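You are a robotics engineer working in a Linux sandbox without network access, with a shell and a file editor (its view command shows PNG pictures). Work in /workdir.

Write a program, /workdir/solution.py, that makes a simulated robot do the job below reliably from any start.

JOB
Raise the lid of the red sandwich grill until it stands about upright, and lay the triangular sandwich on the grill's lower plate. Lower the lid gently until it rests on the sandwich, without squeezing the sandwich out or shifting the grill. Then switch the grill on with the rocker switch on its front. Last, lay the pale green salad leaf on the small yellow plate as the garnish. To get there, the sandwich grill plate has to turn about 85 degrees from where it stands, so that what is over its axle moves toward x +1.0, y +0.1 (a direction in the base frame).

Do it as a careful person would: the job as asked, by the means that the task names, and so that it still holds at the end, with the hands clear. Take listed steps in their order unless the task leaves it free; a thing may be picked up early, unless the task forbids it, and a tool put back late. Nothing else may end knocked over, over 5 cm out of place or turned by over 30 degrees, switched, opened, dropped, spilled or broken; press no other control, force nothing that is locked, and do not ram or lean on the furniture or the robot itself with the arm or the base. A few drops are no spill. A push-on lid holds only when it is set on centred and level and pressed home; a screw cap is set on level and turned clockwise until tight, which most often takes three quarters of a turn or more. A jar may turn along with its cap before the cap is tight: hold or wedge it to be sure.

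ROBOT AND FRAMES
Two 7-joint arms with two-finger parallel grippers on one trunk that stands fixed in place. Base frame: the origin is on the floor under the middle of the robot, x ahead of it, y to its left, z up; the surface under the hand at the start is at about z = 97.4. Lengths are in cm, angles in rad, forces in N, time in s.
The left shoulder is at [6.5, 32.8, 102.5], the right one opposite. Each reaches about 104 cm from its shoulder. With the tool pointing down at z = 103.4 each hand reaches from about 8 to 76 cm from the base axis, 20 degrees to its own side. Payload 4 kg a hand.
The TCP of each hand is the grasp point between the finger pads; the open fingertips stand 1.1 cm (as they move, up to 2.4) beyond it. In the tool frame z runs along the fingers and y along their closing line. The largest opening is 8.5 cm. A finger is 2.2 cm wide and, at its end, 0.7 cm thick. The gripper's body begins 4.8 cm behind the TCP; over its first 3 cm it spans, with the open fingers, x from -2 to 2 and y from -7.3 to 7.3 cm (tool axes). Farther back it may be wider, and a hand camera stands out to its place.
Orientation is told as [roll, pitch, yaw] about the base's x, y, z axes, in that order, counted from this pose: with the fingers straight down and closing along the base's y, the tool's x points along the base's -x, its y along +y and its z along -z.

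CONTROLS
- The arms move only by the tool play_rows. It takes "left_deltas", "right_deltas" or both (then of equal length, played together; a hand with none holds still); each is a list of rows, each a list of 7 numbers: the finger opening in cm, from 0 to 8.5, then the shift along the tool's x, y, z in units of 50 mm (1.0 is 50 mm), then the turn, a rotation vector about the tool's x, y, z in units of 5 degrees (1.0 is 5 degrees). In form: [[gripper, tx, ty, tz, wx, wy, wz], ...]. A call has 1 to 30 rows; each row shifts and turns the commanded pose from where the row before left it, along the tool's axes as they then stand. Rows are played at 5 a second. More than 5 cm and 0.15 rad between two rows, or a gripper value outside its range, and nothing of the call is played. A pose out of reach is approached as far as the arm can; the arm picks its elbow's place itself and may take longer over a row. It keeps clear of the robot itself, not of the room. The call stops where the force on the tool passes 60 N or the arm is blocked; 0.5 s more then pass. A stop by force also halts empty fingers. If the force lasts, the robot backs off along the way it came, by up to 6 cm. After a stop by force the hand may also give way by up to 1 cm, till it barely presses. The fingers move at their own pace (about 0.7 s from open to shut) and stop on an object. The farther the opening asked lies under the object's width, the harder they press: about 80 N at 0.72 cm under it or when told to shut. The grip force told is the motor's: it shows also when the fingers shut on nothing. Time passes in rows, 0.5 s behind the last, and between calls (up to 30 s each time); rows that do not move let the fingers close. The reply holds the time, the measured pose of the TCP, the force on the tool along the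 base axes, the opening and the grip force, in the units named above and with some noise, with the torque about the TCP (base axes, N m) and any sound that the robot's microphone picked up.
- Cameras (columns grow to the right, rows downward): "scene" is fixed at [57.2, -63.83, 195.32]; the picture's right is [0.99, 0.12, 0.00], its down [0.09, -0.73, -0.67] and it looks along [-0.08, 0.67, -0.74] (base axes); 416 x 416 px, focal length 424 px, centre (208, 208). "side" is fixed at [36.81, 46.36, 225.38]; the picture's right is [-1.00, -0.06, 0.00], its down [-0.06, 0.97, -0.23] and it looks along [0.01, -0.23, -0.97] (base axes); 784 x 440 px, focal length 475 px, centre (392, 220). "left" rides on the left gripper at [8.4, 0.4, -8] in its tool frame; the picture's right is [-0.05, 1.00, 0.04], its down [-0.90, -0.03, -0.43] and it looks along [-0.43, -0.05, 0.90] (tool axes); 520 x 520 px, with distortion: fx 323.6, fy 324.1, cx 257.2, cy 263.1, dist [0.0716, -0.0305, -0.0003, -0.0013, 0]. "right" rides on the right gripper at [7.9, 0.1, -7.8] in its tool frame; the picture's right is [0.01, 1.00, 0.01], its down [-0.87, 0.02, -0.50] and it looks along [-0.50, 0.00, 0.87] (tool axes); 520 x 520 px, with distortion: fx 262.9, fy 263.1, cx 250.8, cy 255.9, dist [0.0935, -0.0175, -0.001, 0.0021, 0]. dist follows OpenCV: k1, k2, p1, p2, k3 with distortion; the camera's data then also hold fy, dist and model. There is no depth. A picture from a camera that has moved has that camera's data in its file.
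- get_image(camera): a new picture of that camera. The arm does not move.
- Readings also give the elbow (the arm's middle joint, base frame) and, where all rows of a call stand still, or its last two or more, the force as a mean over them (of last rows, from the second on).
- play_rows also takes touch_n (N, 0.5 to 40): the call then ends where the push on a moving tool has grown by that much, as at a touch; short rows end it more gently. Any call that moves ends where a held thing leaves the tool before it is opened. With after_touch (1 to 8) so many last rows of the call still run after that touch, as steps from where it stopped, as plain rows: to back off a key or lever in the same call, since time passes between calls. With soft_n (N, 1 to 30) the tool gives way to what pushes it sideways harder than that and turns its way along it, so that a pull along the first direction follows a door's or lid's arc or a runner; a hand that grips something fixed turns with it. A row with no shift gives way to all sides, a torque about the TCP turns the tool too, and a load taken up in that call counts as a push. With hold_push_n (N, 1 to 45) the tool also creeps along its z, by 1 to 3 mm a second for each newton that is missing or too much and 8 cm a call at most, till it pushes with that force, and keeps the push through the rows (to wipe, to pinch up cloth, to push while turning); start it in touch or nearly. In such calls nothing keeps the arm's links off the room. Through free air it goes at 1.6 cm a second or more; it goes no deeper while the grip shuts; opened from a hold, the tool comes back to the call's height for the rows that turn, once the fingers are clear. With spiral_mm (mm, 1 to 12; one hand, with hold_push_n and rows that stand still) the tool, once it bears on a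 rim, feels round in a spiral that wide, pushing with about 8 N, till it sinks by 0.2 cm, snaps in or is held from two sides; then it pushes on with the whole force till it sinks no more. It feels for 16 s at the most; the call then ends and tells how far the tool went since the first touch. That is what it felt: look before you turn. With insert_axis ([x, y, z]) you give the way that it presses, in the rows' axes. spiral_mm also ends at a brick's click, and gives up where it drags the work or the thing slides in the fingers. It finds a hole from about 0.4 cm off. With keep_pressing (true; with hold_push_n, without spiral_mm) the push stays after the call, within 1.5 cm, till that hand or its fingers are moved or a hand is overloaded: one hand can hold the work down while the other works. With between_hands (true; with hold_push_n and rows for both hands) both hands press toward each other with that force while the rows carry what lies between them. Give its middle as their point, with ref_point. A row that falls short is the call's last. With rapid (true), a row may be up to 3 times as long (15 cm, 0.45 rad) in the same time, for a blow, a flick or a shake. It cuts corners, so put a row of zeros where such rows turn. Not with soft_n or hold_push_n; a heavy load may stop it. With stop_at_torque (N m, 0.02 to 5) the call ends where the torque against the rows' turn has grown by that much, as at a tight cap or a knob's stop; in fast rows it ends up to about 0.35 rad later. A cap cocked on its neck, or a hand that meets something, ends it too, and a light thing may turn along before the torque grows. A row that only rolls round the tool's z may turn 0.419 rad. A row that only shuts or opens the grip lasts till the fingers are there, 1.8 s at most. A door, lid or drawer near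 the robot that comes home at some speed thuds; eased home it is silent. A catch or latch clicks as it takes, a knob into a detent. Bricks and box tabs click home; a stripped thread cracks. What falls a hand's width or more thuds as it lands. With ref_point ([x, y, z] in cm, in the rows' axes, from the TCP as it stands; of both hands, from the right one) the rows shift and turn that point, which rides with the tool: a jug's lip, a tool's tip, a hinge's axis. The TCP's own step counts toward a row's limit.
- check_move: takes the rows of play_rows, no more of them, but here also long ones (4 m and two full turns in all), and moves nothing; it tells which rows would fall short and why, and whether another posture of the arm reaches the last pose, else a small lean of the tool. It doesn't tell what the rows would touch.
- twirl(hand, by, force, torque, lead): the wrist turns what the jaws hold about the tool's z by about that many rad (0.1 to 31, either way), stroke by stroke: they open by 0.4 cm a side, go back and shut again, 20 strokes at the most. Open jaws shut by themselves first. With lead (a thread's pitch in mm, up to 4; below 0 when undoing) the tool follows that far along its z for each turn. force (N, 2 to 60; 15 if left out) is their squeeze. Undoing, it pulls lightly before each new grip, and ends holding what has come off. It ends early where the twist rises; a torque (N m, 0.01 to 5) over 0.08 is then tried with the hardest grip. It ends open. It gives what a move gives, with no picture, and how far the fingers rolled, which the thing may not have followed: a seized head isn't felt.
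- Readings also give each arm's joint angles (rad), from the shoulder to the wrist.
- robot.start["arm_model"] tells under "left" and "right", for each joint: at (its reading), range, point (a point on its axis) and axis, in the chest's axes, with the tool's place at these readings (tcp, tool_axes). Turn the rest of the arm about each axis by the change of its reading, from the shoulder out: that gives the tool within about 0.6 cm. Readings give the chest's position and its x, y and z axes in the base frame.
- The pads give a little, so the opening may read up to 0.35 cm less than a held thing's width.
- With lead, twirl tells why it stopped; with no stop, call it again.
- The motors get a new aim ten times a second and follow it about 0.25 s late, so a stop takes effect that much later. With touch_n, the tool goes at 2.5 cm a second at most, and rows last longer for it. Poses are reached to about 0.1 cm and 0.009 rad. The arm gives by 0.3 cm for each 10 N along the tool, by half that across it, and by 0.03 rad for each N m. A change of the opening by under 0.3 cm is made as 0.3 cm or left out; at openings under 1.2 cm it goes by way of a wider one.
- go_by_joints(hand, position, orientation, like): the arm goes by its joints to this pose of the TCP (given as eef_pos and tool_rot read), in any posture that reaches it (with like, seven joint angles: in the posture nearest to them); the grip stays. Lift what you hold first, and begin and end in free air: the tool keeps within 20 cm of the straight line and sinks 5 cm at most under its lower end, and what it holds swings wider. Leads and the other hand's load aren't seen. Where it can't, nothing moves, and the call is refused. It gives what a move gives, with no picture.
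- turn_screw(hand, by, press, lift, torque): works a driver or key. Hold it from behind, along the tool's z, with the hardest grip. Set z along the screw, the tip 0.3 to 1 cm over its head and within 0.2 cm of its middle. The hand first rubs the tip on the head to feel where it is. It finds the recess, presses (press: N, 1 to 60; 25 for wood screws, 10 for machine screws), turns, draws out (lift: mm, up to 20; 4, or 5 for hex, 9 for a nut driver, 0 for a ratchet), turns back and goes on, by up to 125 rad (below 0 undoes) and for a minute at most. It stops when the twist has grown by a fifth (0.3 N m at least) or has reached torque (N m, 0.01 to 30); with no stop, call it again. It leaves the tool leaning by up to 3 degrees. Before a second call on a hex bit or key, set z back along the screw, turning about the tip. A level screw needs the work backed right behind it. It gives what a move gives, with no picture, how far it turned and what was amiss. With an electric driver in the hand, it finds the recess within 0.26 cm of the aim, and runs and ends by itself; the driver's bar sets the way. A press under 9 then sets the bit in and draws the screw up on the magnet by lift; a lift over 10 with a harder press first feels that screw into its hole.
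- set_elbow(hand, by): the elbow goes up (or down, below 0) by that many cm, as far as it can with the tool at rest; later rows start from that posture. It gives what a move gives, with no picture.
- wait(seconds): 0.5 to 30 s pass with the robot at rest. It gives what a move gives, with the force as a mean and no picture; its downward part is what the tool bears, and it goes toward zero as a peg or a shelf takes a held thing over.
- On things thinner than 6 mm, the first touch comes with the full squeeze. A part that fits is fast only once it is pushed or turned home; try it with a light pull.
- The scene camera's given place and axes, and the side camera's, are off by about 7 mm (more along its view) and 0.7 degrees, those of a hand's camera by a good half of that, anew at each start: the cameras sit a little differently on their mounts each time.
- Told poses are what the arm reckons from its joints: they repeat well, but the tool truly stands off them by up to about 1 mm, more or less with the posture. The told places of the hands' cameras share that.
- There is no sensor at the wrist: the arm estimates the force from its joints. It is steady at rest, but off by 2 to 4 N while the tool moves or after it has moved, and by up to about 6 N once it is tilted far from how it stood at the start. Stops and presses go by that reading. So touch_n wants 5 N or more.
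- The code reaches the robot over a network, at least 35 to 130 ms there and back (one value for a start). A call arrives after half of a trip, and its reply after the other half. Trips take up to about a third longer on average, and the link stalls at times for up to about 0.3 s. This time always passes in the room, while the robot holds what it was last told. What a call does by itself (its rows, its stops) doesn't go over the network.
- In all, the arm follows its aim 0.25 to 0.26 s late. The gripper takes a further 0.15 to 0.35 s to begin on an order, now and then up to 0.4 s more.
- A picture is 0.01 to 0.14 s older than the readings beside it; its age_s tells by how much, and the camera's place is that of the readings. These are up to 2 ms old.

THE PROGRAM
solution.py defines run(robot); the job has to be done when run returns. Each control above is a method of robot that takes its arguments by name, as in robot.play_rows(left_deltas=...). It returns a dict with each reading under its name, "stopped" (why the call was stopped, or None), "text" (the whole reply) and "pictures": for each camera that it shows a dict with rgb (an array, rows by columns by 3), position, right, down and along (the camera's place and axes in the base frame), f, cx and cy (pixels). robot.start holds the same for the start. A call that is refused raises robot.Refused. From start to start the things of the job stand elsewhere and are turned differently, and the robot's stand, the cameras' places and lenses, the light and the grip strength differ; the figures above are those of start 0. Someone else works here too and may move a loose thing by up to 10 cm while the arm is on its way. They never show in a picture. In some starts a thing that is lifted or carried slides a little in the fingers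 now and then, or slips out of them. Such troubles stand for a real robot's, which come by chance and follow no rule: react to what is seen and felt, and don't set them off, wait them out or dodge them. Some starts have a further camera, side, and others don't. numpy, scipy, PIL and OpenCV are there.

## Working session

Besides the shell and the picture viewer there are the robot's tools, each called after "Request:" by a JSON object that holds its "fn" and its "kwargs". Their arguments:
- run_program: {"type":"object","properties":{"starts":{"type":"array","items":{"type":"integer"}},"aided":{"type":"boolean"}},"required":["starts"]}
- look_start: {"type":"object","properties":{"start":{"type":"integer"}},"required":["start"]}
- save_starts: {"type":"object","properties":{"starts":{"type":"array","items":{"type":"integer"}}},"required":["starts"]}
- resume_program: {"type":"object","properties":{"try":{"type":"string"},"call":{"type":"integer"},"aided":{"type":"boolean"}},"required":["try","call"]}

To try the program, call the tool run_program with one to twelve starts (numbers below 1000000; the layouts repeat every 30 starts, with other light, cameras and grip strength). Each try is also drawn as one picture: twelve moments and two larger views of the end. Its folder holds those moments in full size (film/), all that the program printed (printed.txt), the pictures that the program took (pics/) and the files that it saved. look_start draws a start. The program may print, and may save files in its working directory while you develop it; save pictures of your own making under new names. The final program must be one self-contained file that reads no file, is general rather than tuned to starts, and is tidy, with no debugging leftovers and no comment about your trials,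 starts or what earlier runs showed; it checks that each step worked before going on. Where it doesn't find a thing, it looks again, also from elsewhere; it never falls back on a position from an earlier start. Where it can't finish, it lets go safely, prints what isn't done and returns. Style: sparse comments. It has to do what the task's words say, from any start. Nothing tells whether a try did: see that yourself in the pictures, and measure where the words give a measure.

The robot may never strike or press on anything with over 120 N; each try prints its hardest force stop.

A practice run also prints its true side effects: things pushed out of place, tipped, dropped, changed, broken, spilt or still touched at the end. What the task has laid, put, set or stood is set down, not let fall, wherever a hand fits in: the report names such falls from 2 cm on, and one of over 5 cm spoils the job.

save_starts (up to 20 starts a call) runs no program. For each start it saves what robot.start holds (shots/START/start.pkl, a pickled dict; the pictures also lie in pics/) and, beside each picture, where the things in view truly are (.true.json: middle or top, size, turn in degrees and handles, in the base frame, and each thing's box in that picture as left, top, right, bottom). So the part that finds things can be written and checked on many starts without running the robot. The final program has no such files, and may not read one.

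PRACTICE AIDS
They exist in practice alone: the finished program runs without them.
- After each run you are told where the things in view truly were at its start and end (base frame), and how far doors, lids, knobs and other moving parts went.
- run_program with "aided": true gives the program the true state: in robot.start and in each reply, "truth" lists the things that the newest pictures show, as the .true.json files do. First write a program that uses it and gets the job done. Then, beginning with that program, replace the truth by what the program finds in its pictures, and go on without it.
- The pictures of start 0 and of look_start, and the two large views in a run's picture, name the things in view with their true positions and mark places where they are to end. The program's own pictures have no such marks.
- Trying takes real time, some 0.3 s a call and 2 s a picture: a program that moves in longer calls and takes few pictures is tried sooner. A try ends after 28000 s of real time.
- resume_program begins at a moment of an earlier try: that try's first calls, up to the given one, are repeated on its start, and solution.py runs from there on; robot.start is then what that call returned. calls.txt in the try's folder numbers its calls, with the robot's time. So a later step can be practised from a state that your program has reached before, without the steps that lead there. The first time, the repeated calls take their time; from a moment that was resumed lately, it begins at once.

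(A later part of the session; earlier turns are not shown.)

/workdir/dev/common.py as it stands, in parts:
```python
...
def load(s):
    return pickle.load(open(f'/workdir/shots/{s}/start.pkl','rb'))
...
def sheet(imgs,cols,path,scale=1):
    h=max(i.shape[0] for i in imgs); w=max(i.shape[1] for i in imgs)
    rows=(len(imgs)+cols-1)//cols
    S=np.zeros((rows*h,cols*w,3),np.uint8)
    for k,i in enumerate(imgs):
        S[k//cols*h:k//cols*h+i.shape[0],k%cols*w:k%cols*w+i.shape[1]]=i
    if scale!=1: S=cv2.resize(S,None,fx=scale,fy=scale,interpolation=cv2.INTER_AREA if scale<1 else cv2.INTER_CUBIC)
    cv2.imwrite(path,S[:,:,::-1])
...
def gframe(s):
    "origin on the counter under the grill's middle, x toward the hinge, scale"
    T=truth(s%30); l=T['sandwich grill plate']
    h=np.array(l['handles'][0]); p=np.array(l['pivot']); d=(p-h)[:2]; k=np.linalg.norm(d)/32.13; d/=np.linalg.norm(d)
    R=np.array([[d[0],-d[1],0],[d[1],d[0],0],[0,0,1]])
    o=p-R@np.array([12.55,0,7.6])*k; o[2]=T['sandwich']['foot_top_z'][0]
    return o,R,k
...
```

View /workdir/pics/s.png

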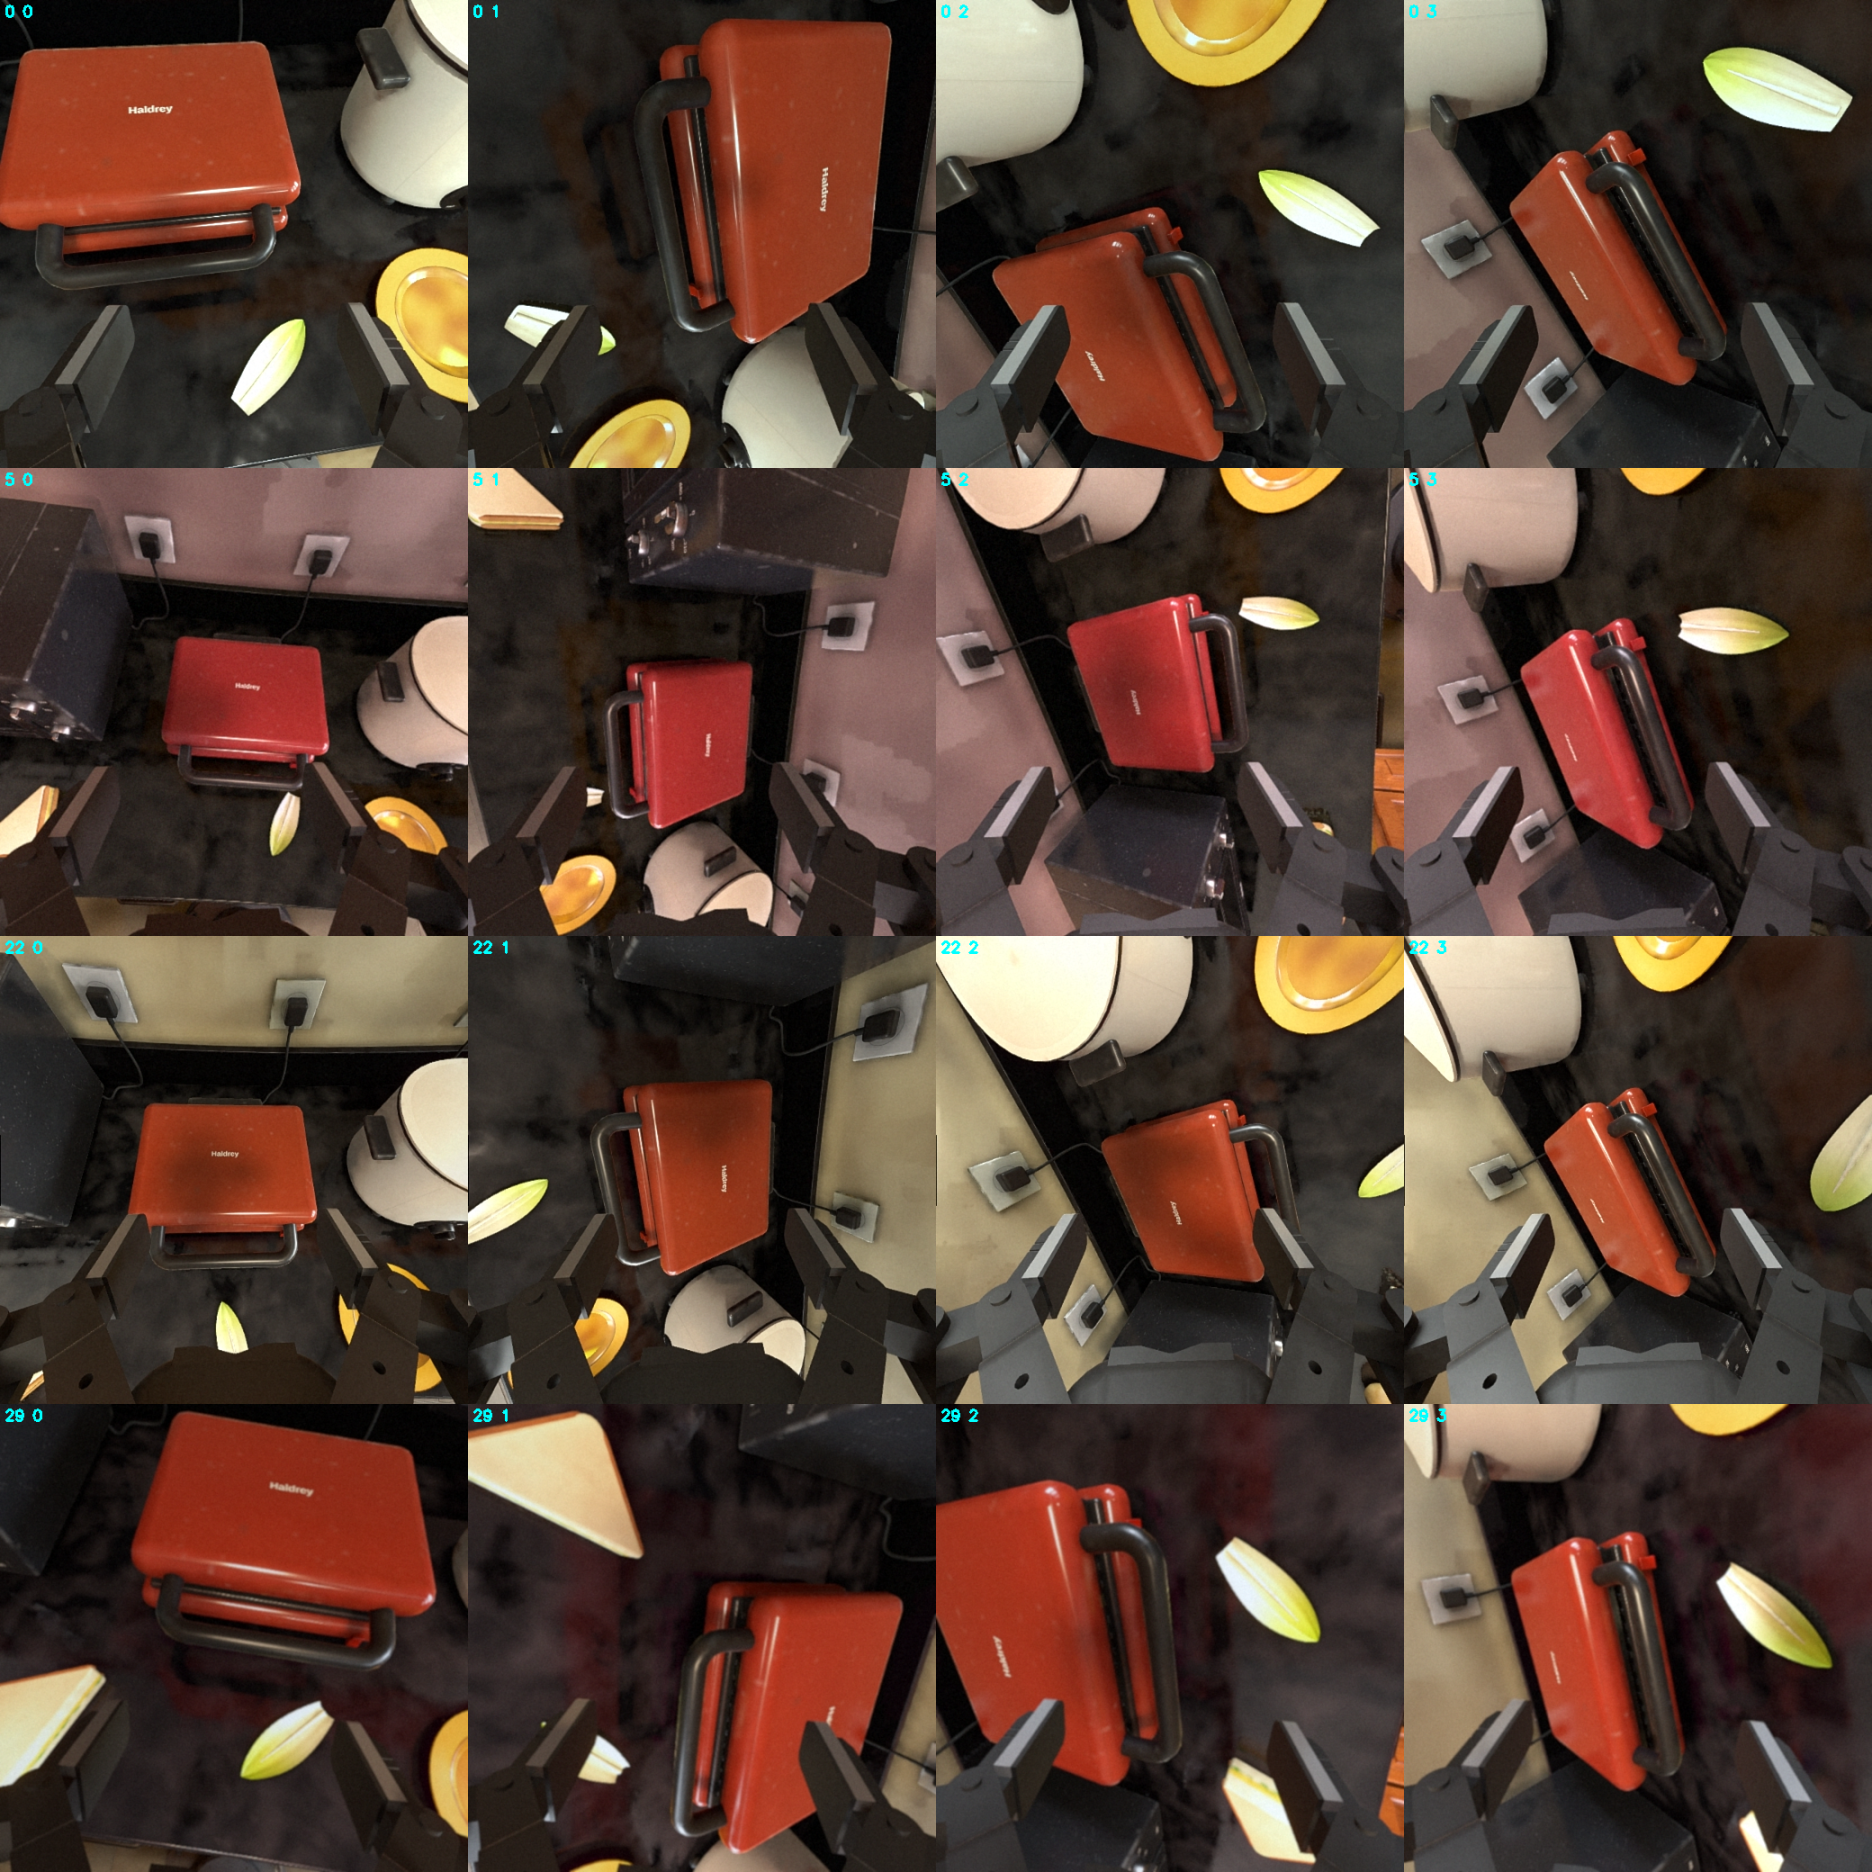

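View /workdir/pics/s2.png

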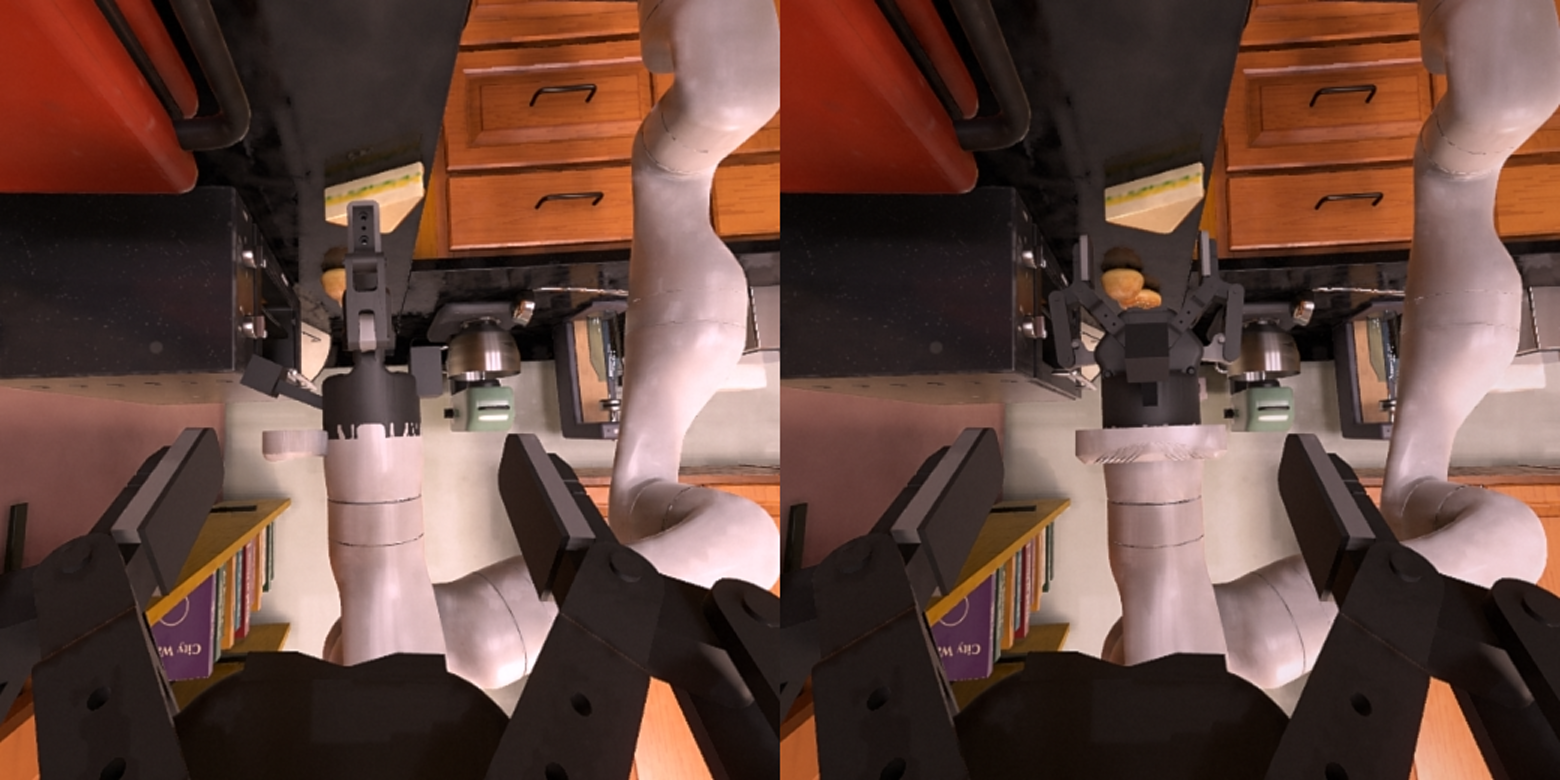

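```bash
cd /workdir/dev; cat > v2.py <<'E'
from common import *
for s in range(0,40):
    st=load(s); o,R,k=gframe(s)
    print(s,np.array(st['left_eef_pos']),np.array(st['right_eef_pos']),np.array(st['left_tool_rot']),o,round(k,3),round(st['left_eef_pos'][2]-o[2],1), np.array(st['chest position']))
log=pickle.load(open(f'../runs/008_start22/log.pkl','rb'))
for e in log:
    l=[t for t in e[2] if t['name']=='endive leaf']
    print(e[0],e[3],l and (l[0]['centre'],l[0].get('yaw')))
print(load(0).keys()); print(load(0)['text']); print(log[0][1].keys())
E
python3 v2.py
```

```text
0 [ 37.37  33.55 112.9 ] [ 37.35 -33.54 112.97] [0. 0. 0.] [72.4  21.27 97.4 ] 1.0 15.5 [  0.     0.01 102.48]
1 [ 37.36  33.57 112.95] [ 37.39 -33.51 112.88] [0. 0. 0.] [66.04 11.87 94.8 ] 0.978 18.2 [  0.02   0.01 102.48]
2 [ 37.33  33.57 112.94] [ 37.44 -33.55 112.91] [0. 0. 0.] [71.05  4.39 86.7 ] 0.881 26.2 [  0.01  -0.   102.49]
3 [ 37.4   33.51 112.96] [ 37.37 -33.55 112.92] [ 0. -0.  0.] [62.95 19.75 86.4 ] 0.885 26.6 [  0.01   0.01 102.48]
4 [ 37.39  33.55 112.9 ] [ 37.4  -33.59 112.93] [0. 0. 0.] [68.98 10.06 96.1 ] 0.991 16.8 [ -0.01   0.   102.48]
5 [ 37.36  33.55 112.92] [ 49.89 -33.53 112.91] [0. 0. 0.] [67.32  7.29 85.4 ] 0.876 27.5 [ -0.     0.02 102.47]
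6 [ 37.34  33.57 112.92] [ 37.37 -33.58 112.88] [0. 0. 0.] [64.15 13.67 85.7 ] 0.881 27.2 [  0.    -0.   102.47]
7 [ 37.35  33.54 112.91] [ 37.4  -33.54 112.93] [0. 0. 0.] [68.25  9.76 85.1 ] 0.882 27.8 [ -0.    -0.01 102.49]
8 [ 37.41  33.53 112.96] [ 37.37 -33.55 112.91] [ 0. -0. -0.] [72.11 18.24 87.8 ] 0.901 25.2 [  0.01  -0.01 102.46]
9 [ 37.47  33.51 112.99] [ 37.35 -33.55 112.92] [ 0. -0.  0.] [68.87  5.65 87.4 ] 0.904 25.6 [ -0.    -0.01 102.49]
10 [ 37.35  33.6  112.88] [ 37.34 -33.53 112.94] [0. 0. 0.] [70.12  7.8  84.9 ] 0.875 28.0 [  0.     0.   102.48]
11 [ 37.39  33.51 112.93] [ 37.32 -33.53 112.91] [ 0. -0.  0.] [66.6  16.03 96.6 ] 0.986 16.3 [ -0.    -0.   102.47]
12 [ 37.33  33.49 112.99] [ 37.33 -33.53 112.9 ] [0. 0. 0.] [66.79 18.84 88.3 ] 0.91 24.7 [ -0.     0.01 102.49]
13 [ 37.38  33.54 112.92] [ 37.31 -33.6  112.89] [ 0. -0.  0.] [69.85  5.75 94.3 ] 0.969 18.6 [  0.    -0.01 102.49]
14 [ 37.38  33.62 112.89] [ 37.36 -33.49 112.88] [0. 0. 0.] [64.65  7.38 95.4 ] 0.968 17.5 [ -0.    -0.   102.48]
15 [ 37.46  33.58 112.94] [ 37.33 -33.52 112.93] [-0. -0.  0.] [66.21 13.42 96.2 ] 0.978 16.7 [ -0.    -0.01 102.48]
16 [ 37.38  33.55 112.95] [ 37.35 -33.59 112.97] [0. 0. 0.] [64.44  9.28 96.9 ] 0.994 16.0 [  0.01  -0.01 102.49]
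17 [ 37.41  33.53 112.9 ] [ 37.3  -33.55 112.91] [ 0. -0.  0.] [64.35 14.78 87.3 ] 0.9 25.6 [  0.01   0.   102.48]
18 [ 37.4   33.5  112.93] [ 37.34 -33.55 112.92] [ 0.   -0.    0.01] [65.31  8.29 94.9 ] 0.972 18.0 [  0.01   0.01 102.48]
19 [ 37.39  33.59 112.9 ] [ 37.34 -33.55 112.91] [0. 0. 0.] [68.04  9.04 96.  ] 0.993 16.9 [ -0.    -0.   102.48]
20 [ 37.34  33.54 112.95] [ 37.38 -33.55 112.93] [-0.  0.  0.] [68.94 11.26 95.9 ] 0.977 17.0 [ -0.    -0.   102.47]
21 [ 37.35  33.56 112.91] [ 37.33 -33.56 112.95] [0. 0. 0.] [68.84  5.84 96.  ] 0.993 16.9 [  0.01  -0.01 102.48]
22 [ 37.37  33.56 112.95] [ 37.38 -33.53 112.92] [ 0. -0.  0.] [63.56 14.72 89.5 ] 0.912 23.5 [ -0.    -0.02 102.49]
23 [ 37.43  33.57 112.95] [ 37.32 -33.54 112.93] [-0. -0.  0.] [71.9  21.31 96.8 ] 0.984 16.2 [ -0.01   0.02 102.48]
24 [ 37.3   33.5  112.92] [ 37.34 -33.51 112.94] [ 0.  0. -0.] [65.37  3.67 94.9 ] 0.965 18.0 [ -0.01   0.   102.49]
25 [ 37.39  33.53 112.91] [ 37.32 -33.55 112.93] [0. 0. 0.] [73.8  14.96 96.9 ] 0.998 16.0 [  0.01  -0.   102.48]
26 [ 37.39  33.55 112.94] [ 37.34 -33.49 112.9 ] [0. 0. 0.] [67.44  5.15 96.7 ] 0.993 16.2 [ -0.01  -0.   102.46]
27 [ 37.36  33.53 112.92] [ 37.37 -33.56 112.85] [0. 0. 0.] [68.29  6.62 88.3 ] 0.909 24.6 [ -0.01  -0.01 102.47]
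28 [ 37.32  33.49 112.89] [ 37.41 -33.55 112.9 ] [-0.  0. -0.] [64.65  4.75 85.6 ] 0.882 27.3 [ -0.     0.02 102.49]
29 [ 37.42  33.56 112.94] [ 37.34 -33.47 112.96] [ 0. -0.  0.] [74.44  5.68 99.7 ] 1.011 13.2 [ -0.     0.   102.47]
30 [ 37.37  33.54 112.94] [ 37.36 -33.55 112.94] [ 0. -0.  0.] [72.4  21.27 97.4 ] 1.0 15.5 [  0.     0.   102.47]
31 [ 37.34  33.54 112.94] [ 37.39 -33.52 112.92] [0. 0. 0.] [66.04 11.87 94.8 ] 0.978 18.1 [  0.01   0.01 102.47]
32 [ 37.38  33.51 112.95] [ 37.38 -33.53 112.96] [0. 0. 0.] [71.05  4.39 86.7 ] 0.881 26.2 [  0.01   0.   102.47]
33 [ 37.38  33.58 112.94] [ 37.42 -33.49 112.95] [0. 0. 0.] [62.95 19.75 86.4 ] 0.885 26.5 [ -0.02   0.   102.48]
34 [ 37.36  33.56 112.9 ] [ 37.33 -33.55 112.94] [0. 0. 0.] [68.98 10.06 96.1 ] 0.991 16.8 [  0.     0.   102.48]
35 [ 37.42  33.59 112.89] [ 37.45 -33.57 112.86] [ 0. -0.  0.] [67.32  7.29 85.4 ] 0.876 27.5 [ -0.01   0.01 102.49]
36 [ 37.3   33.46 112.93] [ 37.37 -33.53 112.91] [0. 0. 0.] [64.15 13.67 85.7 ] 0.881 27.2 [ -0.     0.03 102.5 ]
37 [ 37.42  33.63 112.87] [ 37.4  -33.58 112.93] [0. 0. 0.] [68.25  9.76 85.1 ] 0.882 27.8 [  0.    -0.   102.49]
38 [ 37.38  33.49 112.94] [ 37.4  -33.55 112.92] [-0. -0. -0.] [72.11 18.24 87.8 ] 0.901 25.1 [  0.02   0.   102.49]
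39 [ 37.4   33.57 113.  ] [ 37.39 -33.54 112.91] [-0. -0.  0.] [68.87  5.65 87.4 ] 0.904 25.6 [  0.01  -0.01 102.49]
g [ 45.08  13.91 124.93] ([34.0, 13.1, 90.1], -72.0)
g [ 46.05  21.46 121.96] ([33.7, 13.9, 90.1], -62.0)
g [ 47.85   2.24 122.89] ([32.5, 15.3, 90.1], -41.0)
g [ 34.48  10.07 109.94] ([32.0, 15.7, 90.1], -34.0)
survey [ 30.65  17.34 112.28] ([31.5, 16.2, 90.1], -26.0)
survey [ 28.85  39.81 113.11] ([30.9, 16.5, 90.1], -17.0)
s [ 26.48  43.76 105.31] ([30.2, 16.8, 90.1], -7.0)
s [ 25.34  45.14 104.53] ([29.3, 16.9, 90.1], 4.0)
s [ 25.43  44.82 104.65] ([28.6, 16.8, 90.1], 14.0)
rs [ 29.11 -15.76 111.08] ([28.6, 16.8, 90.1], 14.0)
rs [ 28.84   4.18 111.09] ([28.6, 16.8, 90.1], 14.0)
l [ 26.7    9.23 103.9 ] ([28.6, 16.8, 90.1], 14.0)
l [ 29.92   6.57 104.45] ([28.6, 16.8, 90.1], 14.0)
dict_keys(['stopped', 'text', 'time', 'left_eef_pos', 'left_tool_rot', 'left_force', 'left_moment', 'left_width', 'left_gripper_force', 'left_joint angles', 'left_elbow', 'right_eef_pos', 'right_tool_rot', 'right_force', 'right_moment', 'right_width', 'right_gripper_force', 'right_joint angles', 'right_elbow', 'chest position', 'chest axes', 'pictures', 'arm_model'])
time: 0.0
left_eef_pos: [37.37, 33.55, 112.9]
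left_tool_rot: [0.0, 0.0, 0.0]
left_force: [0.0, 0.0, 0.0]
left_moment: [0.0, 0.0, 0.0]
left_width: 8.51
left_gripper_force: 0.0
left_joint angles: [1.904, -0.581, 1.162, 1.62, 0.538, 1.749, 2.435]
left_elbow: [14.21, 54.0, 137.99]
right_eef_pos: [37.35, -33.54, 112.97]
right_tool_rot: [-0.002, -0.003, -0.002]
right_force: [0.0, 0.0, 0.0]
right_moment: [0.0, 0.0, 0.0]
right_width: 8.51
right_gripper_force: 0.0
right_joint angles: [2.039, -0.731, 1.045, 1.618, 0.654, 1.874, 2.236]
right_elbow: [19.2, -57.3, 134.2]
chest position: [0.0, 0.01, 102.48]
chest axes: [[1.0, 0.0, 0.0], [0.0, 1.0, 0.0], [0.0, 0.0, 1.0]]
dict_keys(['position', 'right', 'down', 'along', 'f', 'cx', 'cy', 'fy', 'dist', 'model', 'age_s', 'rgb'])
```

```bash
mkdir -p /workdir/src; cd /workdir/src; cat > a_base.py <<'E'
"""Toast a sandwich in the red grill and lay the salad leaf on the yellow plate.

Lengths are in cm, angles in degrees. Things are found by fitting their outlines
in the hand cameras' pictures, and are looked at again right before each use.
"""
import itertools

import cv2
import numpy as np
from scipy.optimize import least_squares, minimize
from scipy.spatial.transform import Rotation as Rot

UP = np.array([0.0, 0.0, 1.0])
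DOWN = np.diag([-1.0, 1.0, -1.0])
OPEN = 8.5


class Failed(Exception):
    """A step of the job did not work."""


# ---------------------------------------------------------------- geometry

def rx(a):
    return Rot.from_euler('x', a, degrees=True).as_matrix()


def ry(a):
    return Rot.from_euler('y', a, degrees=True).as_matrix()


def rz(a):
    return Rot.from_euler('z', a, degrees=True).as_matrix()


def norm(v):
    return float(np.linalg.norm(v))


def wrap(a):
    return (a + 180) % 360 - 180


def bearing(v):
    return float(np.degrees(np.arctan2(v[1], v[0])))


def between(a, b):
    """The shortest rotation that takes direction a to direction b."""
    c = np.cross(a, b)
    return Rot.from_rotvec(c / max(norm(c), 1e-9) * np.arctan2(norm(c), np.dot(a, b))).as_matrix()


def aim(heading, tilt, spin):
    """Tool axes with the fingers tilted from straight down toward a heading; spin 180 has the camera on top."""
    return rz(heading) @ ry(-tilt) @ rz(spin) @ DOWN


def box(lo, hi):
    return np.array(list(itertools.product(*zip(lo, hi))), float)


def ring(n):
    a = np.arange(n) * 2 * np.pi / n
    return np.c_[np.cos(a), np.sin(a), np.zeros(n)]


BALL = np.vstack([ring(16) * np.cos(e) + UP * np.sin(e) for e in np.radians(np.arange(-67.5, 68, 22.5))] + [UP, -UP])


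def swept(centres, radius):
    return (np.array(centres, float)[:, None] + BALL * radius).reshape(-1, 3)


def rounded_box(lo, hi, radius):
    corners = box(np.add(lo, radius), np.subtract(hi, radius))
    sides = box([-1] * 3, [1] * 3)
    return np.vstack([c + BALL[(BALL * s > -1e-6).all(1)] * radius for c, s in zip(corners, sides)])


E
cat > b_view.py <<'E'
# ---------------------------------------------------------------- pictures

MOUNT_SIGMA = np.array([0.25, 0.25, 0.4, 0.005, 0.005, 0.005])


def tip_reach(opening):
    """How far the fingertips stand beyond the TCP."""
    return float(np.interp(opening, [0, 2, 4, 5.5, 7, 8.5], [2.4, 2.36, 2.18, 1.93, 1.58, 1.1]))


def gripper_parts(opening):
    half, tip = opening / 2, tip_reach(opening)
    parts = [np.vstack([box([-2, -4.3, -8], [2, 4.3, -4.8]), box([-3.8, -3, -8.5], [3.8, 3, -7.5])])]
    for side in ([1, 1, 1], [1, -1, 1]):
        pad = box([-1.1, half, tip - 3.8], [1.1, half + 0.9, tip])
        joint = box([-1.9, half + 0.4, tip - 5.4], [1.9, half + 2.9, tip - 3.7])
        root = box([-2, 1, -9], [2, 7.3, -6.5])
        parts += [np.vstack([pad, box([-0.8, half, tip - 4], [0.8, half + 2, tip - 3])]) * side,
                  np.vstack([joint, root]) * side]
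    return parts


class View:
    """A hand camera's picture. `mount` is that camera's shared, estimated offset from its given place."""

    def __init__(self, picture, p, R, opening, mount):
        self.rgb = np.asarray(picture['rgb'], np.float32)
        self.focal = np.array([picture['f'], picture.get('fy', picture['f'])], float)
        self.centre = np.array([picture['cx'], picture['cy']], float)
        self.dist = np.array(picture.get('dist', np.zeros(5)), float)
        self.place = np.array(picture['position'], float)
        self.axes = np.array([picture['right'], picture['down'], picture['along']], float).T
        self.mount = mount
        self.free = ~self.cover([p + part @ R.T for part in gripper_parts(opening)], 9)
        self.free[:3] = self.free[-3:] = self.free[:, :3] = self.free[:, -3:] = False

    def frame(self, mount=None):
        mount = self.mount if mount is None else mount
        return self.place + self.axes @ mount[:3], self.axes @ Rot.from_rotvec(mount[3:]).as_matrix()

    def flat(self, points, mount=None):
        eye, axes = self.frame(mount)
        q = (np.atleast_2d(points) - eye) @ axes
        return q[:, :2] / np.maximum(q[:, 2:], 0.5)

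    def pixels(self, points, mount=None):
        x, y = self.flat(points, mount).T
        k1, k2, p1, p2, k3 = self.dist
        r = x * x + y * y
        fade = np.minimum(1, 2.2 / np.maximum(r, 1e-9))
        gain = np.polyval([k3, k2, k1, 1], r * fade)
        u = x * gain + fade * (2 * p1 * x * y + p2 * (r + 2 * x * x))
        v = y * gain + fade * (2 * p2 * x * y + p1 * (r + 2 * y * y))
        return np.c_[u, v] * self.focal + self.centre

    def rays(self, uv):
        flat = cv2.undistortPoints(((np.atleast_2d(uv) - self.centre) / self.focal)[:, None], np.eye(3), self.dist)
        d = np.c_[flat[:, 0], np.ones(len(flat))] @ self.frame()[1].T
        return d / np.linalg.norm(d, axis=1, keepdims=True)

    def cover(self, parts, grow=0):
        """The pixels that these convex point sets cover."""
        mask = np.zeros(self.rgb.shape[:2], np.uint8)
        for part in parts:
            i, j, w = self.outline(part, 25)
            uv = self.pixels(part[i] + (part[j] - part[i]) * w)
            cv2.fillPoly(mask, [np.round(uv).astype(np.int32)], 1)
        if grow:
            mask = cv2.dilate(mask, disc(grow))
        return mask > 0

    def outline(self, part, spacing):
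        """Samples along a convex point set's silhouette, each as two indices and a weight."""
        flat = self.flat(part) * self.focal
        i = cv2.convexHull(flat.astype(np.float32), returnPoints=False)[:, 0]
        j = np.roll(i, -1)
        counts = np.clip(np.ceil(np.linalg.norm(flat[j] - flat[i], axis=1) / spacing), 1, 60).astype(int)
        w = np.concatenate([np.arange(n) / n for n in counts])
        return np.repeat(i, counts), np.repeat(j, counts), w[:, None]

    def redness(self):
        r, g, b = np.moveaxis(self.rgb, 2, 0)
        return np.maximum(r - 1.25 * np.maximum(g, b), 0)

    def brightness(self):
        return (self.rgb[..., 0] + self.rgb[..., 1]) / 2


def disc(radius):
    return cv2.getStructuringElement(cv2.MORPH_ELLIPSE, (2 * radius + 1,) * 2)


def sample(image, uv):
    uv = np.asarray(uv, np.float32)
    grid = uv if uv.ndim == 3 else uv[:, None]
    values = cv2.remap(np.asarray(image, np.float32), grid[..., 0], grid[..., 1], cv2.INTER_LINEAR)
    return values if uv.ndim == 3 else values[:, 0]


def silhouette_edges(view, image, part, hidden, reach):
    """Where the image falls off, going outward across the part's expected silhouette."""
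    i, j, w = view.outline(part, 1)
    uv = view.pixels(part[i] + (part[j] - part[i]) * w)
    run = np.cumsum(np.linalg.norm(uv - np.roll(uv, 1, 0), axis=1))
    tangent = np.roll(uv, -2, 0) - np.roll(uv, 2, 0)
    pick = np.unique((run // 5).astype(int), return_index=True)[1]
    i, j, w, uv, tangent = i[pick], j[pick], w[pick], uv[pick], tangent[pick]
    normal = tangent[:, ::-1] * [1, -1] / np.maximum(np.linalg.norm(tangent, axis=1, keepdims=True), 1e-9)
    normal *= np.sign(np.sum(normal * (uv - uv.mean(0))))
    steps = np.arange(-reach - 3, reach + 4)
    line = uv[:, None] + normal[:, None] * steps[:, None]
    seen = sample(view.free & ~hidden, line) > 0.99
    profile = cv2.GaussianBlur(sample(image, line), (5, 1), 0.9)
    inner, outer = profile[:, :-4], profile[:, 4:]
    fall = (profile[:, 1:-3] - profile[:, 3:-1]) * (seen[:, :-4] & seen[:, 4:])
    merit = fall * np.clip(1 - outer / np.maximum(inner, 1), 0, 1) * (1 - 0.4 * (steps[2:-2] / (reach + 1)) ** 2)
    at = merit[:, 1:-1].argmax(1) + 1
    n = np.arange(len(at))
    a, b, c = fall[n, at - 1], fall[n, at], fall[n, at + 1]
    shift = steps[at + 2] + np.clip(0.5 * (c - a) / np.maximum(2 * b - a - c, 1e-6), -1, 1)
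    visible = seen[:, reach + 1] & seen[:, reach + 5]
    good = visible & (b > 9) & (outer[n, at] < 0.75 * inner[n, at])
    return (i[good], j[good], w[good], (uv + normal * shift[:, None])[good], normal[good]), int(visible.sum())


def fit_outline(views, feature, shape, guess, sigma, reaches=(16, 8, 4), calibrate=False):
    """Fits shape(x) -> (convex parts, things in front) to the views.

    Returns x, the share of the visible outline that matches, and the number of visible samples.
    With `calibrate`, the views' shared camera mount is estimated along with it.
    """
    guess, sigma = np.array(guess, float), np.array(sigma, float)
    images = [feature(v) for v in views]
    n = len(guess)
    z = np.r_[np.zeros(n), views[0].mount / MOUNT_SIGMA] if calibrate else np.zeros(n)

    def errors(z, edges):
        parts = shape(guess + sigma * z[:n])[0]
        mount = z[n:] * MOUNT_SIGMA if calibrate else None
        return np.concatenate([
            np.sum((view.pixels(parts[m][i] * (1 - w) + parts[m][j] * w, mount) - uv) * normal, axis=1)
            for view, m, (i, j, w, uv, normal) in edges])

    def cost(z, edges, width):
        e = errors(z, edges)
        return np.r_[0.5 * np.sign(e) * width * np.sqrt(np.log1p((e / width) ** 2)), z]

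    for reach in reaches:
        parts, screens = shape(guess + sigma * z[:n])
        edges, visible = [], 0
        for view, image in zip(views, images):
            screened = view.cover(screens, 2 + reach // 2)
            for m, part in enumerate(parts):
                found, count = silhouette_edges(view, image, part, screened | view.cover(parts[:m] + parts[m + 1:], 1), reach)
                edges.append((view, m, found))
                visible += count
        if sum(len(e[2][0]) for e in edges) < 12:
            return guess, 0.0, visible
        z = least_squares(cost, z, args=(edges, reach / 4), max_nfev=12, diff_step=None).x
    match = np.sum(np.abs(errors(z, edges)) < 2) / max(visible, 1)
    if calibrate and match > 0.5:
        views[0].mount[:] = z[n:] * MOUNT_SIGMA
    return guess + sigma * z[:n], float(match), visible


E
cd ../dev; cat > ds.py <<'E'
import sys,pickle,numpy as np,cv2,glob,time
src=''.join(open(f).read() for f in sorted(glob.glob('/workdir/src/[a-z]_*.py')))
exec(compile(src,'src','exec'))
import common
from common import sheet,label
np.set_printoptions(precision=2,suppress=True,linewidth=200)
STARTS=[0,1,3,5,8,10,22,29]
def views(s):
    log=pickle.load(open(f'/workdir/runs/008_start{s}/log.pkl','rb'))[:13]
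    ml,mr=np.zeros(6),np.zeros(6); V=[]
    for i,e in enumerate(log):
        v=View(e[1],e[3],e[4],8.5,ml if i<9 else mr); v.truth={t['name']:t for t in e[2]}; V.append(v)
    return V
def gtruth(s):
    o,R,k=common.gframe(s); return np.array([*o,bearing(R[:,0]),k])
def draw(v,parts,col=(0,255,255),im=None,sc=1):
    if im is None:
        im=v.rgb.astype(np.uint8).copy(); im[~v.free]=im[~v.free]*0.6+np.array([0,0,90])
        im=cv2.resize(im,None,fx=sc,fy=sc,interpolation=cv2.INTER_CUBIC)
    for part in parts:
        i,j,w=v.outline(part,5); uv=(v.pixels(part[i]+(part[j]-part[i])*w)+0.5)*sc-0.5
        cv2.polylines(im,[np.round(uv*16).astype(np.int32)],True,col,1,cv2.LINE_AA,4)
    return im
E
cat > g1.py <<'E'
from ds import *
HANDLE=[swept([[-19.58,-10,9.1],[-19.58,10,9.1]],1.3)]+[swept([[-18.8,y,9.1],[-14,y,9.1]],1.4) for y in (-11.3,11.3)]
def mk(S):
    lid=rounded_box([S[0],-S[2],S[3]],[S[1],S[2],S[4]],np.array([S[5],S[5],S[6]]))
    base=rounded_box([S[7],-S[9],S[10]],[S[8],S[9],S[11]],np.array([S[12],S[12],S[13]]))
    return [lid,base]
S0=np.array([-14.05,11.5,16,7.6,12.2,2,2, -14.05,14.05,16,1,5.5,2,2])
def shp(parts):
    def shape(x):
        G=rz(x[3]).T*x[4]
        return [x[:3]+p@G for p in parts],[x[:3]+p@G for p in HANDLE]
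    return shape
if __name__=='__main__':
    ims=[]
    for s in [0]:
        V=views(s); x=gtruth(s)
        for v in V[:4]:
            P,H=shp(mk(S0))(x)
            ims.append(draw(v,H,(0,255,0),draw(v,P,sc=1.8),1.8))
    sheet(ims,2,'../pics/s.png')
E
python3 g1.py
```

```text
(no output)
```

View /workdir/pics/s.png

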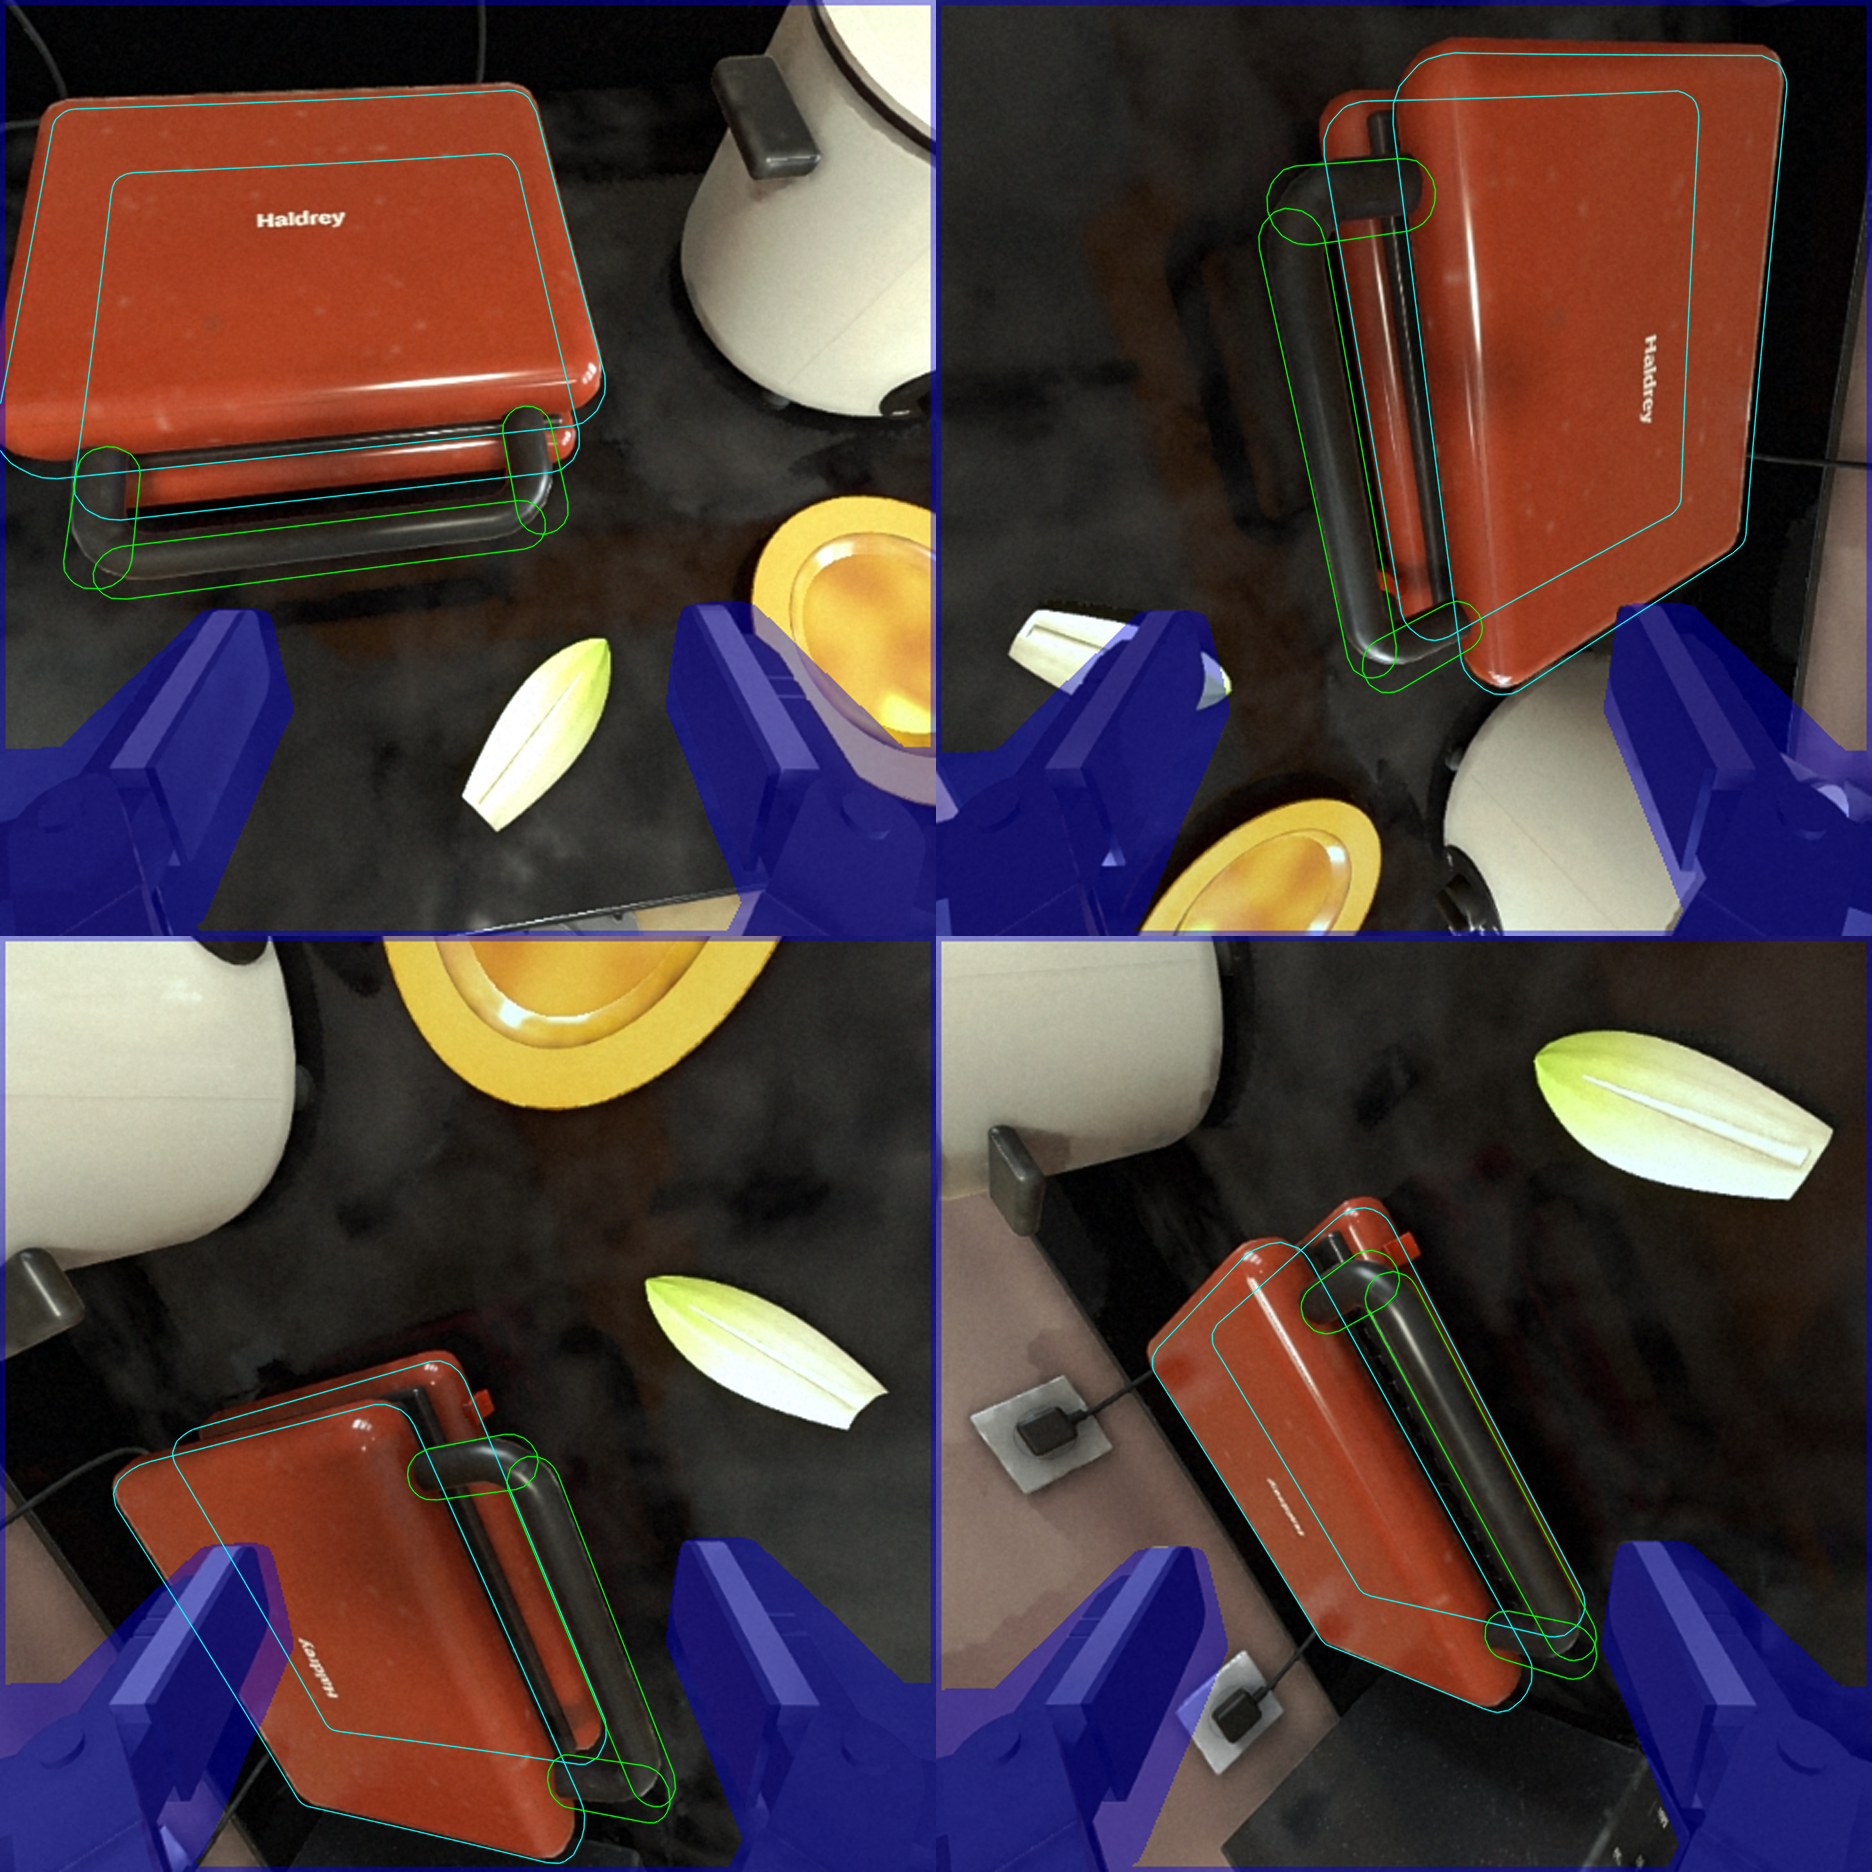

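```bash
cd /workdir/dev; sed -i 's/gripper_parts(opening)\], 9)/gripper_parts(opening)], 15)/' ../src/b_view.py; cat > g2.py <<'E'
from g1 import *
D={s:views(s) for s in STARTS}; X={s:gtruth(s) for s in STARTS}
use=[0,1,2,3,4]; useR=[10,11,12]
z=np.zeros(len(S0)+12*len(STARTS)); n=len(S0)
def place(P,x): return [x[:3]+p@(rz(x[3]).T*x[4]) for p in P]
def err(z,E):
    P=mk(S0+z[:n]); out=[]; W={s:place(P,X[s]) for s in STARTS}
    for s,a,v,m,(i,j,w,uv,nr) in E:
        p=W[s][m]; out.append(np.sum((v.pixels(p[i]*(1-w)+p[j]*w,z[a:a+6]*MOUNT_SIGMA)-uv)*nr,1))
    return np.concatenate(out)
def cost(z,E,wd):
    e=err(z,E); return np.r_[0.5*np.sign(e)*wd*np.sqrt(np.log1p((e/wd)**2)),z]
for reach in (14,7,4,3):
    E=[]; P=mk(S0+z[:n])
    for si,s in enumerate(STARTS):
        parts,scr=shp(P)(X[s])
        for vi in use+useR:
            v=D[s][vi]; a=n+12*si+(6 if vi>=9 else 0); v.mount[:]=z[a:a+6]*MOUNT_SIGMA
            sc=v.cover(scr,2+reach//2)
            for m,p in enumerate(parts):
                f,c=silhouette_edges(v,v.redness(),p,sc|v.cover(parts[:m]+parts[m+1:],1),reach)
                if len(f[0]): E.append((s,a,v,m,f))
    z=least_squares(cost,z,args=(E,reach/4),max_nfev=8).x
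    e=err(z,E); print(reach,len(e),np.median(abs(e)),np.mean(abs(e)<1),S0+z[:n],flush=True)
M=z[n:].reshape(-1,6)*MOUNT_SIGMA
print(np.c_[M[:,:3],np.degrees(M[:,3:])])
pickle.dump((S0+z[:n],M),open('shape.pkl','wb'))
E
time python3 g2.py
```

```text
14 4157 0.35962482743057367 0.8732258840509983 [-13.98  10.36  16.05   7.71  12.88   2.34   2.32 -14.02  12.55  16.02   0.92   5.23   1.89   1.82]
7 4443 0.2976320341264419 0.9261760072023407 [-13.96  10.29  16.02   7.92  12.84   2.13   2.15 -14.02  12.94  16.04   0.96   5.07   1.78   1.81]
4 4572 0.2838400304738258 0.9258530183727034 [-13.95  10.28  16.     7.95  12.82   2.09   2.14 -14.03  13.94  16.04   0.99   5.1    1.72   1.95]
3 4622 0.27213990870919336 0.9182172219818261 [-13.93  10.29  16.01   7.92  12.8    2.08   2.15 -14.04  14.05  16.05   0.95   5.12   1.72   2.07]
[[ 0.1   0.33 -0.23 -0.41  0.24 -0.15]
 [ 0.34  0.34 -0.17 -0.24  0.27 -0.17]
 [-0.46 -0.4  -0.26  0.11  0.02  0.37]
 [-0.2   0.17 -0.31  0.04 -0.2   0.13]
 [-0.37 -0.03 -0.7  -0.25  0.09  0.07]
 [ 0.22  0.15 -0.27 -0.17  0.24  0.33]
 [ 0.36  0.17 -0.76  0.1   0.27  0.2 ]
 [ 0.19 -0.35 -0.25  0.25  0.09  0.09]
 [ 0.22  0.26 -1.3  -0.17  0.35 -0.18]
 [ 0.39 -0.1   0.   -0.01  0.28 -0.3 ]
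 [-0.07 -0.01  0.4  -0.32  0.18  0.06]
 [ 0.08 -0.14 -0.23  0.02  0.19 -0.12]
 [-0.13  0.06 -0.56 -0.32  0.07  0.09]
 [ 0.06  0.17  0.45 -0.19 -0.06 -0.18]
 [-0.06  0.07 -0.29 -0.17 -0.03  0.03]
 [ 0.11 -0.   -0.07 -0.1   0.18 -0.06]]
real	0m38.585s
user	0m42.352s
sys	0m0.614s
```

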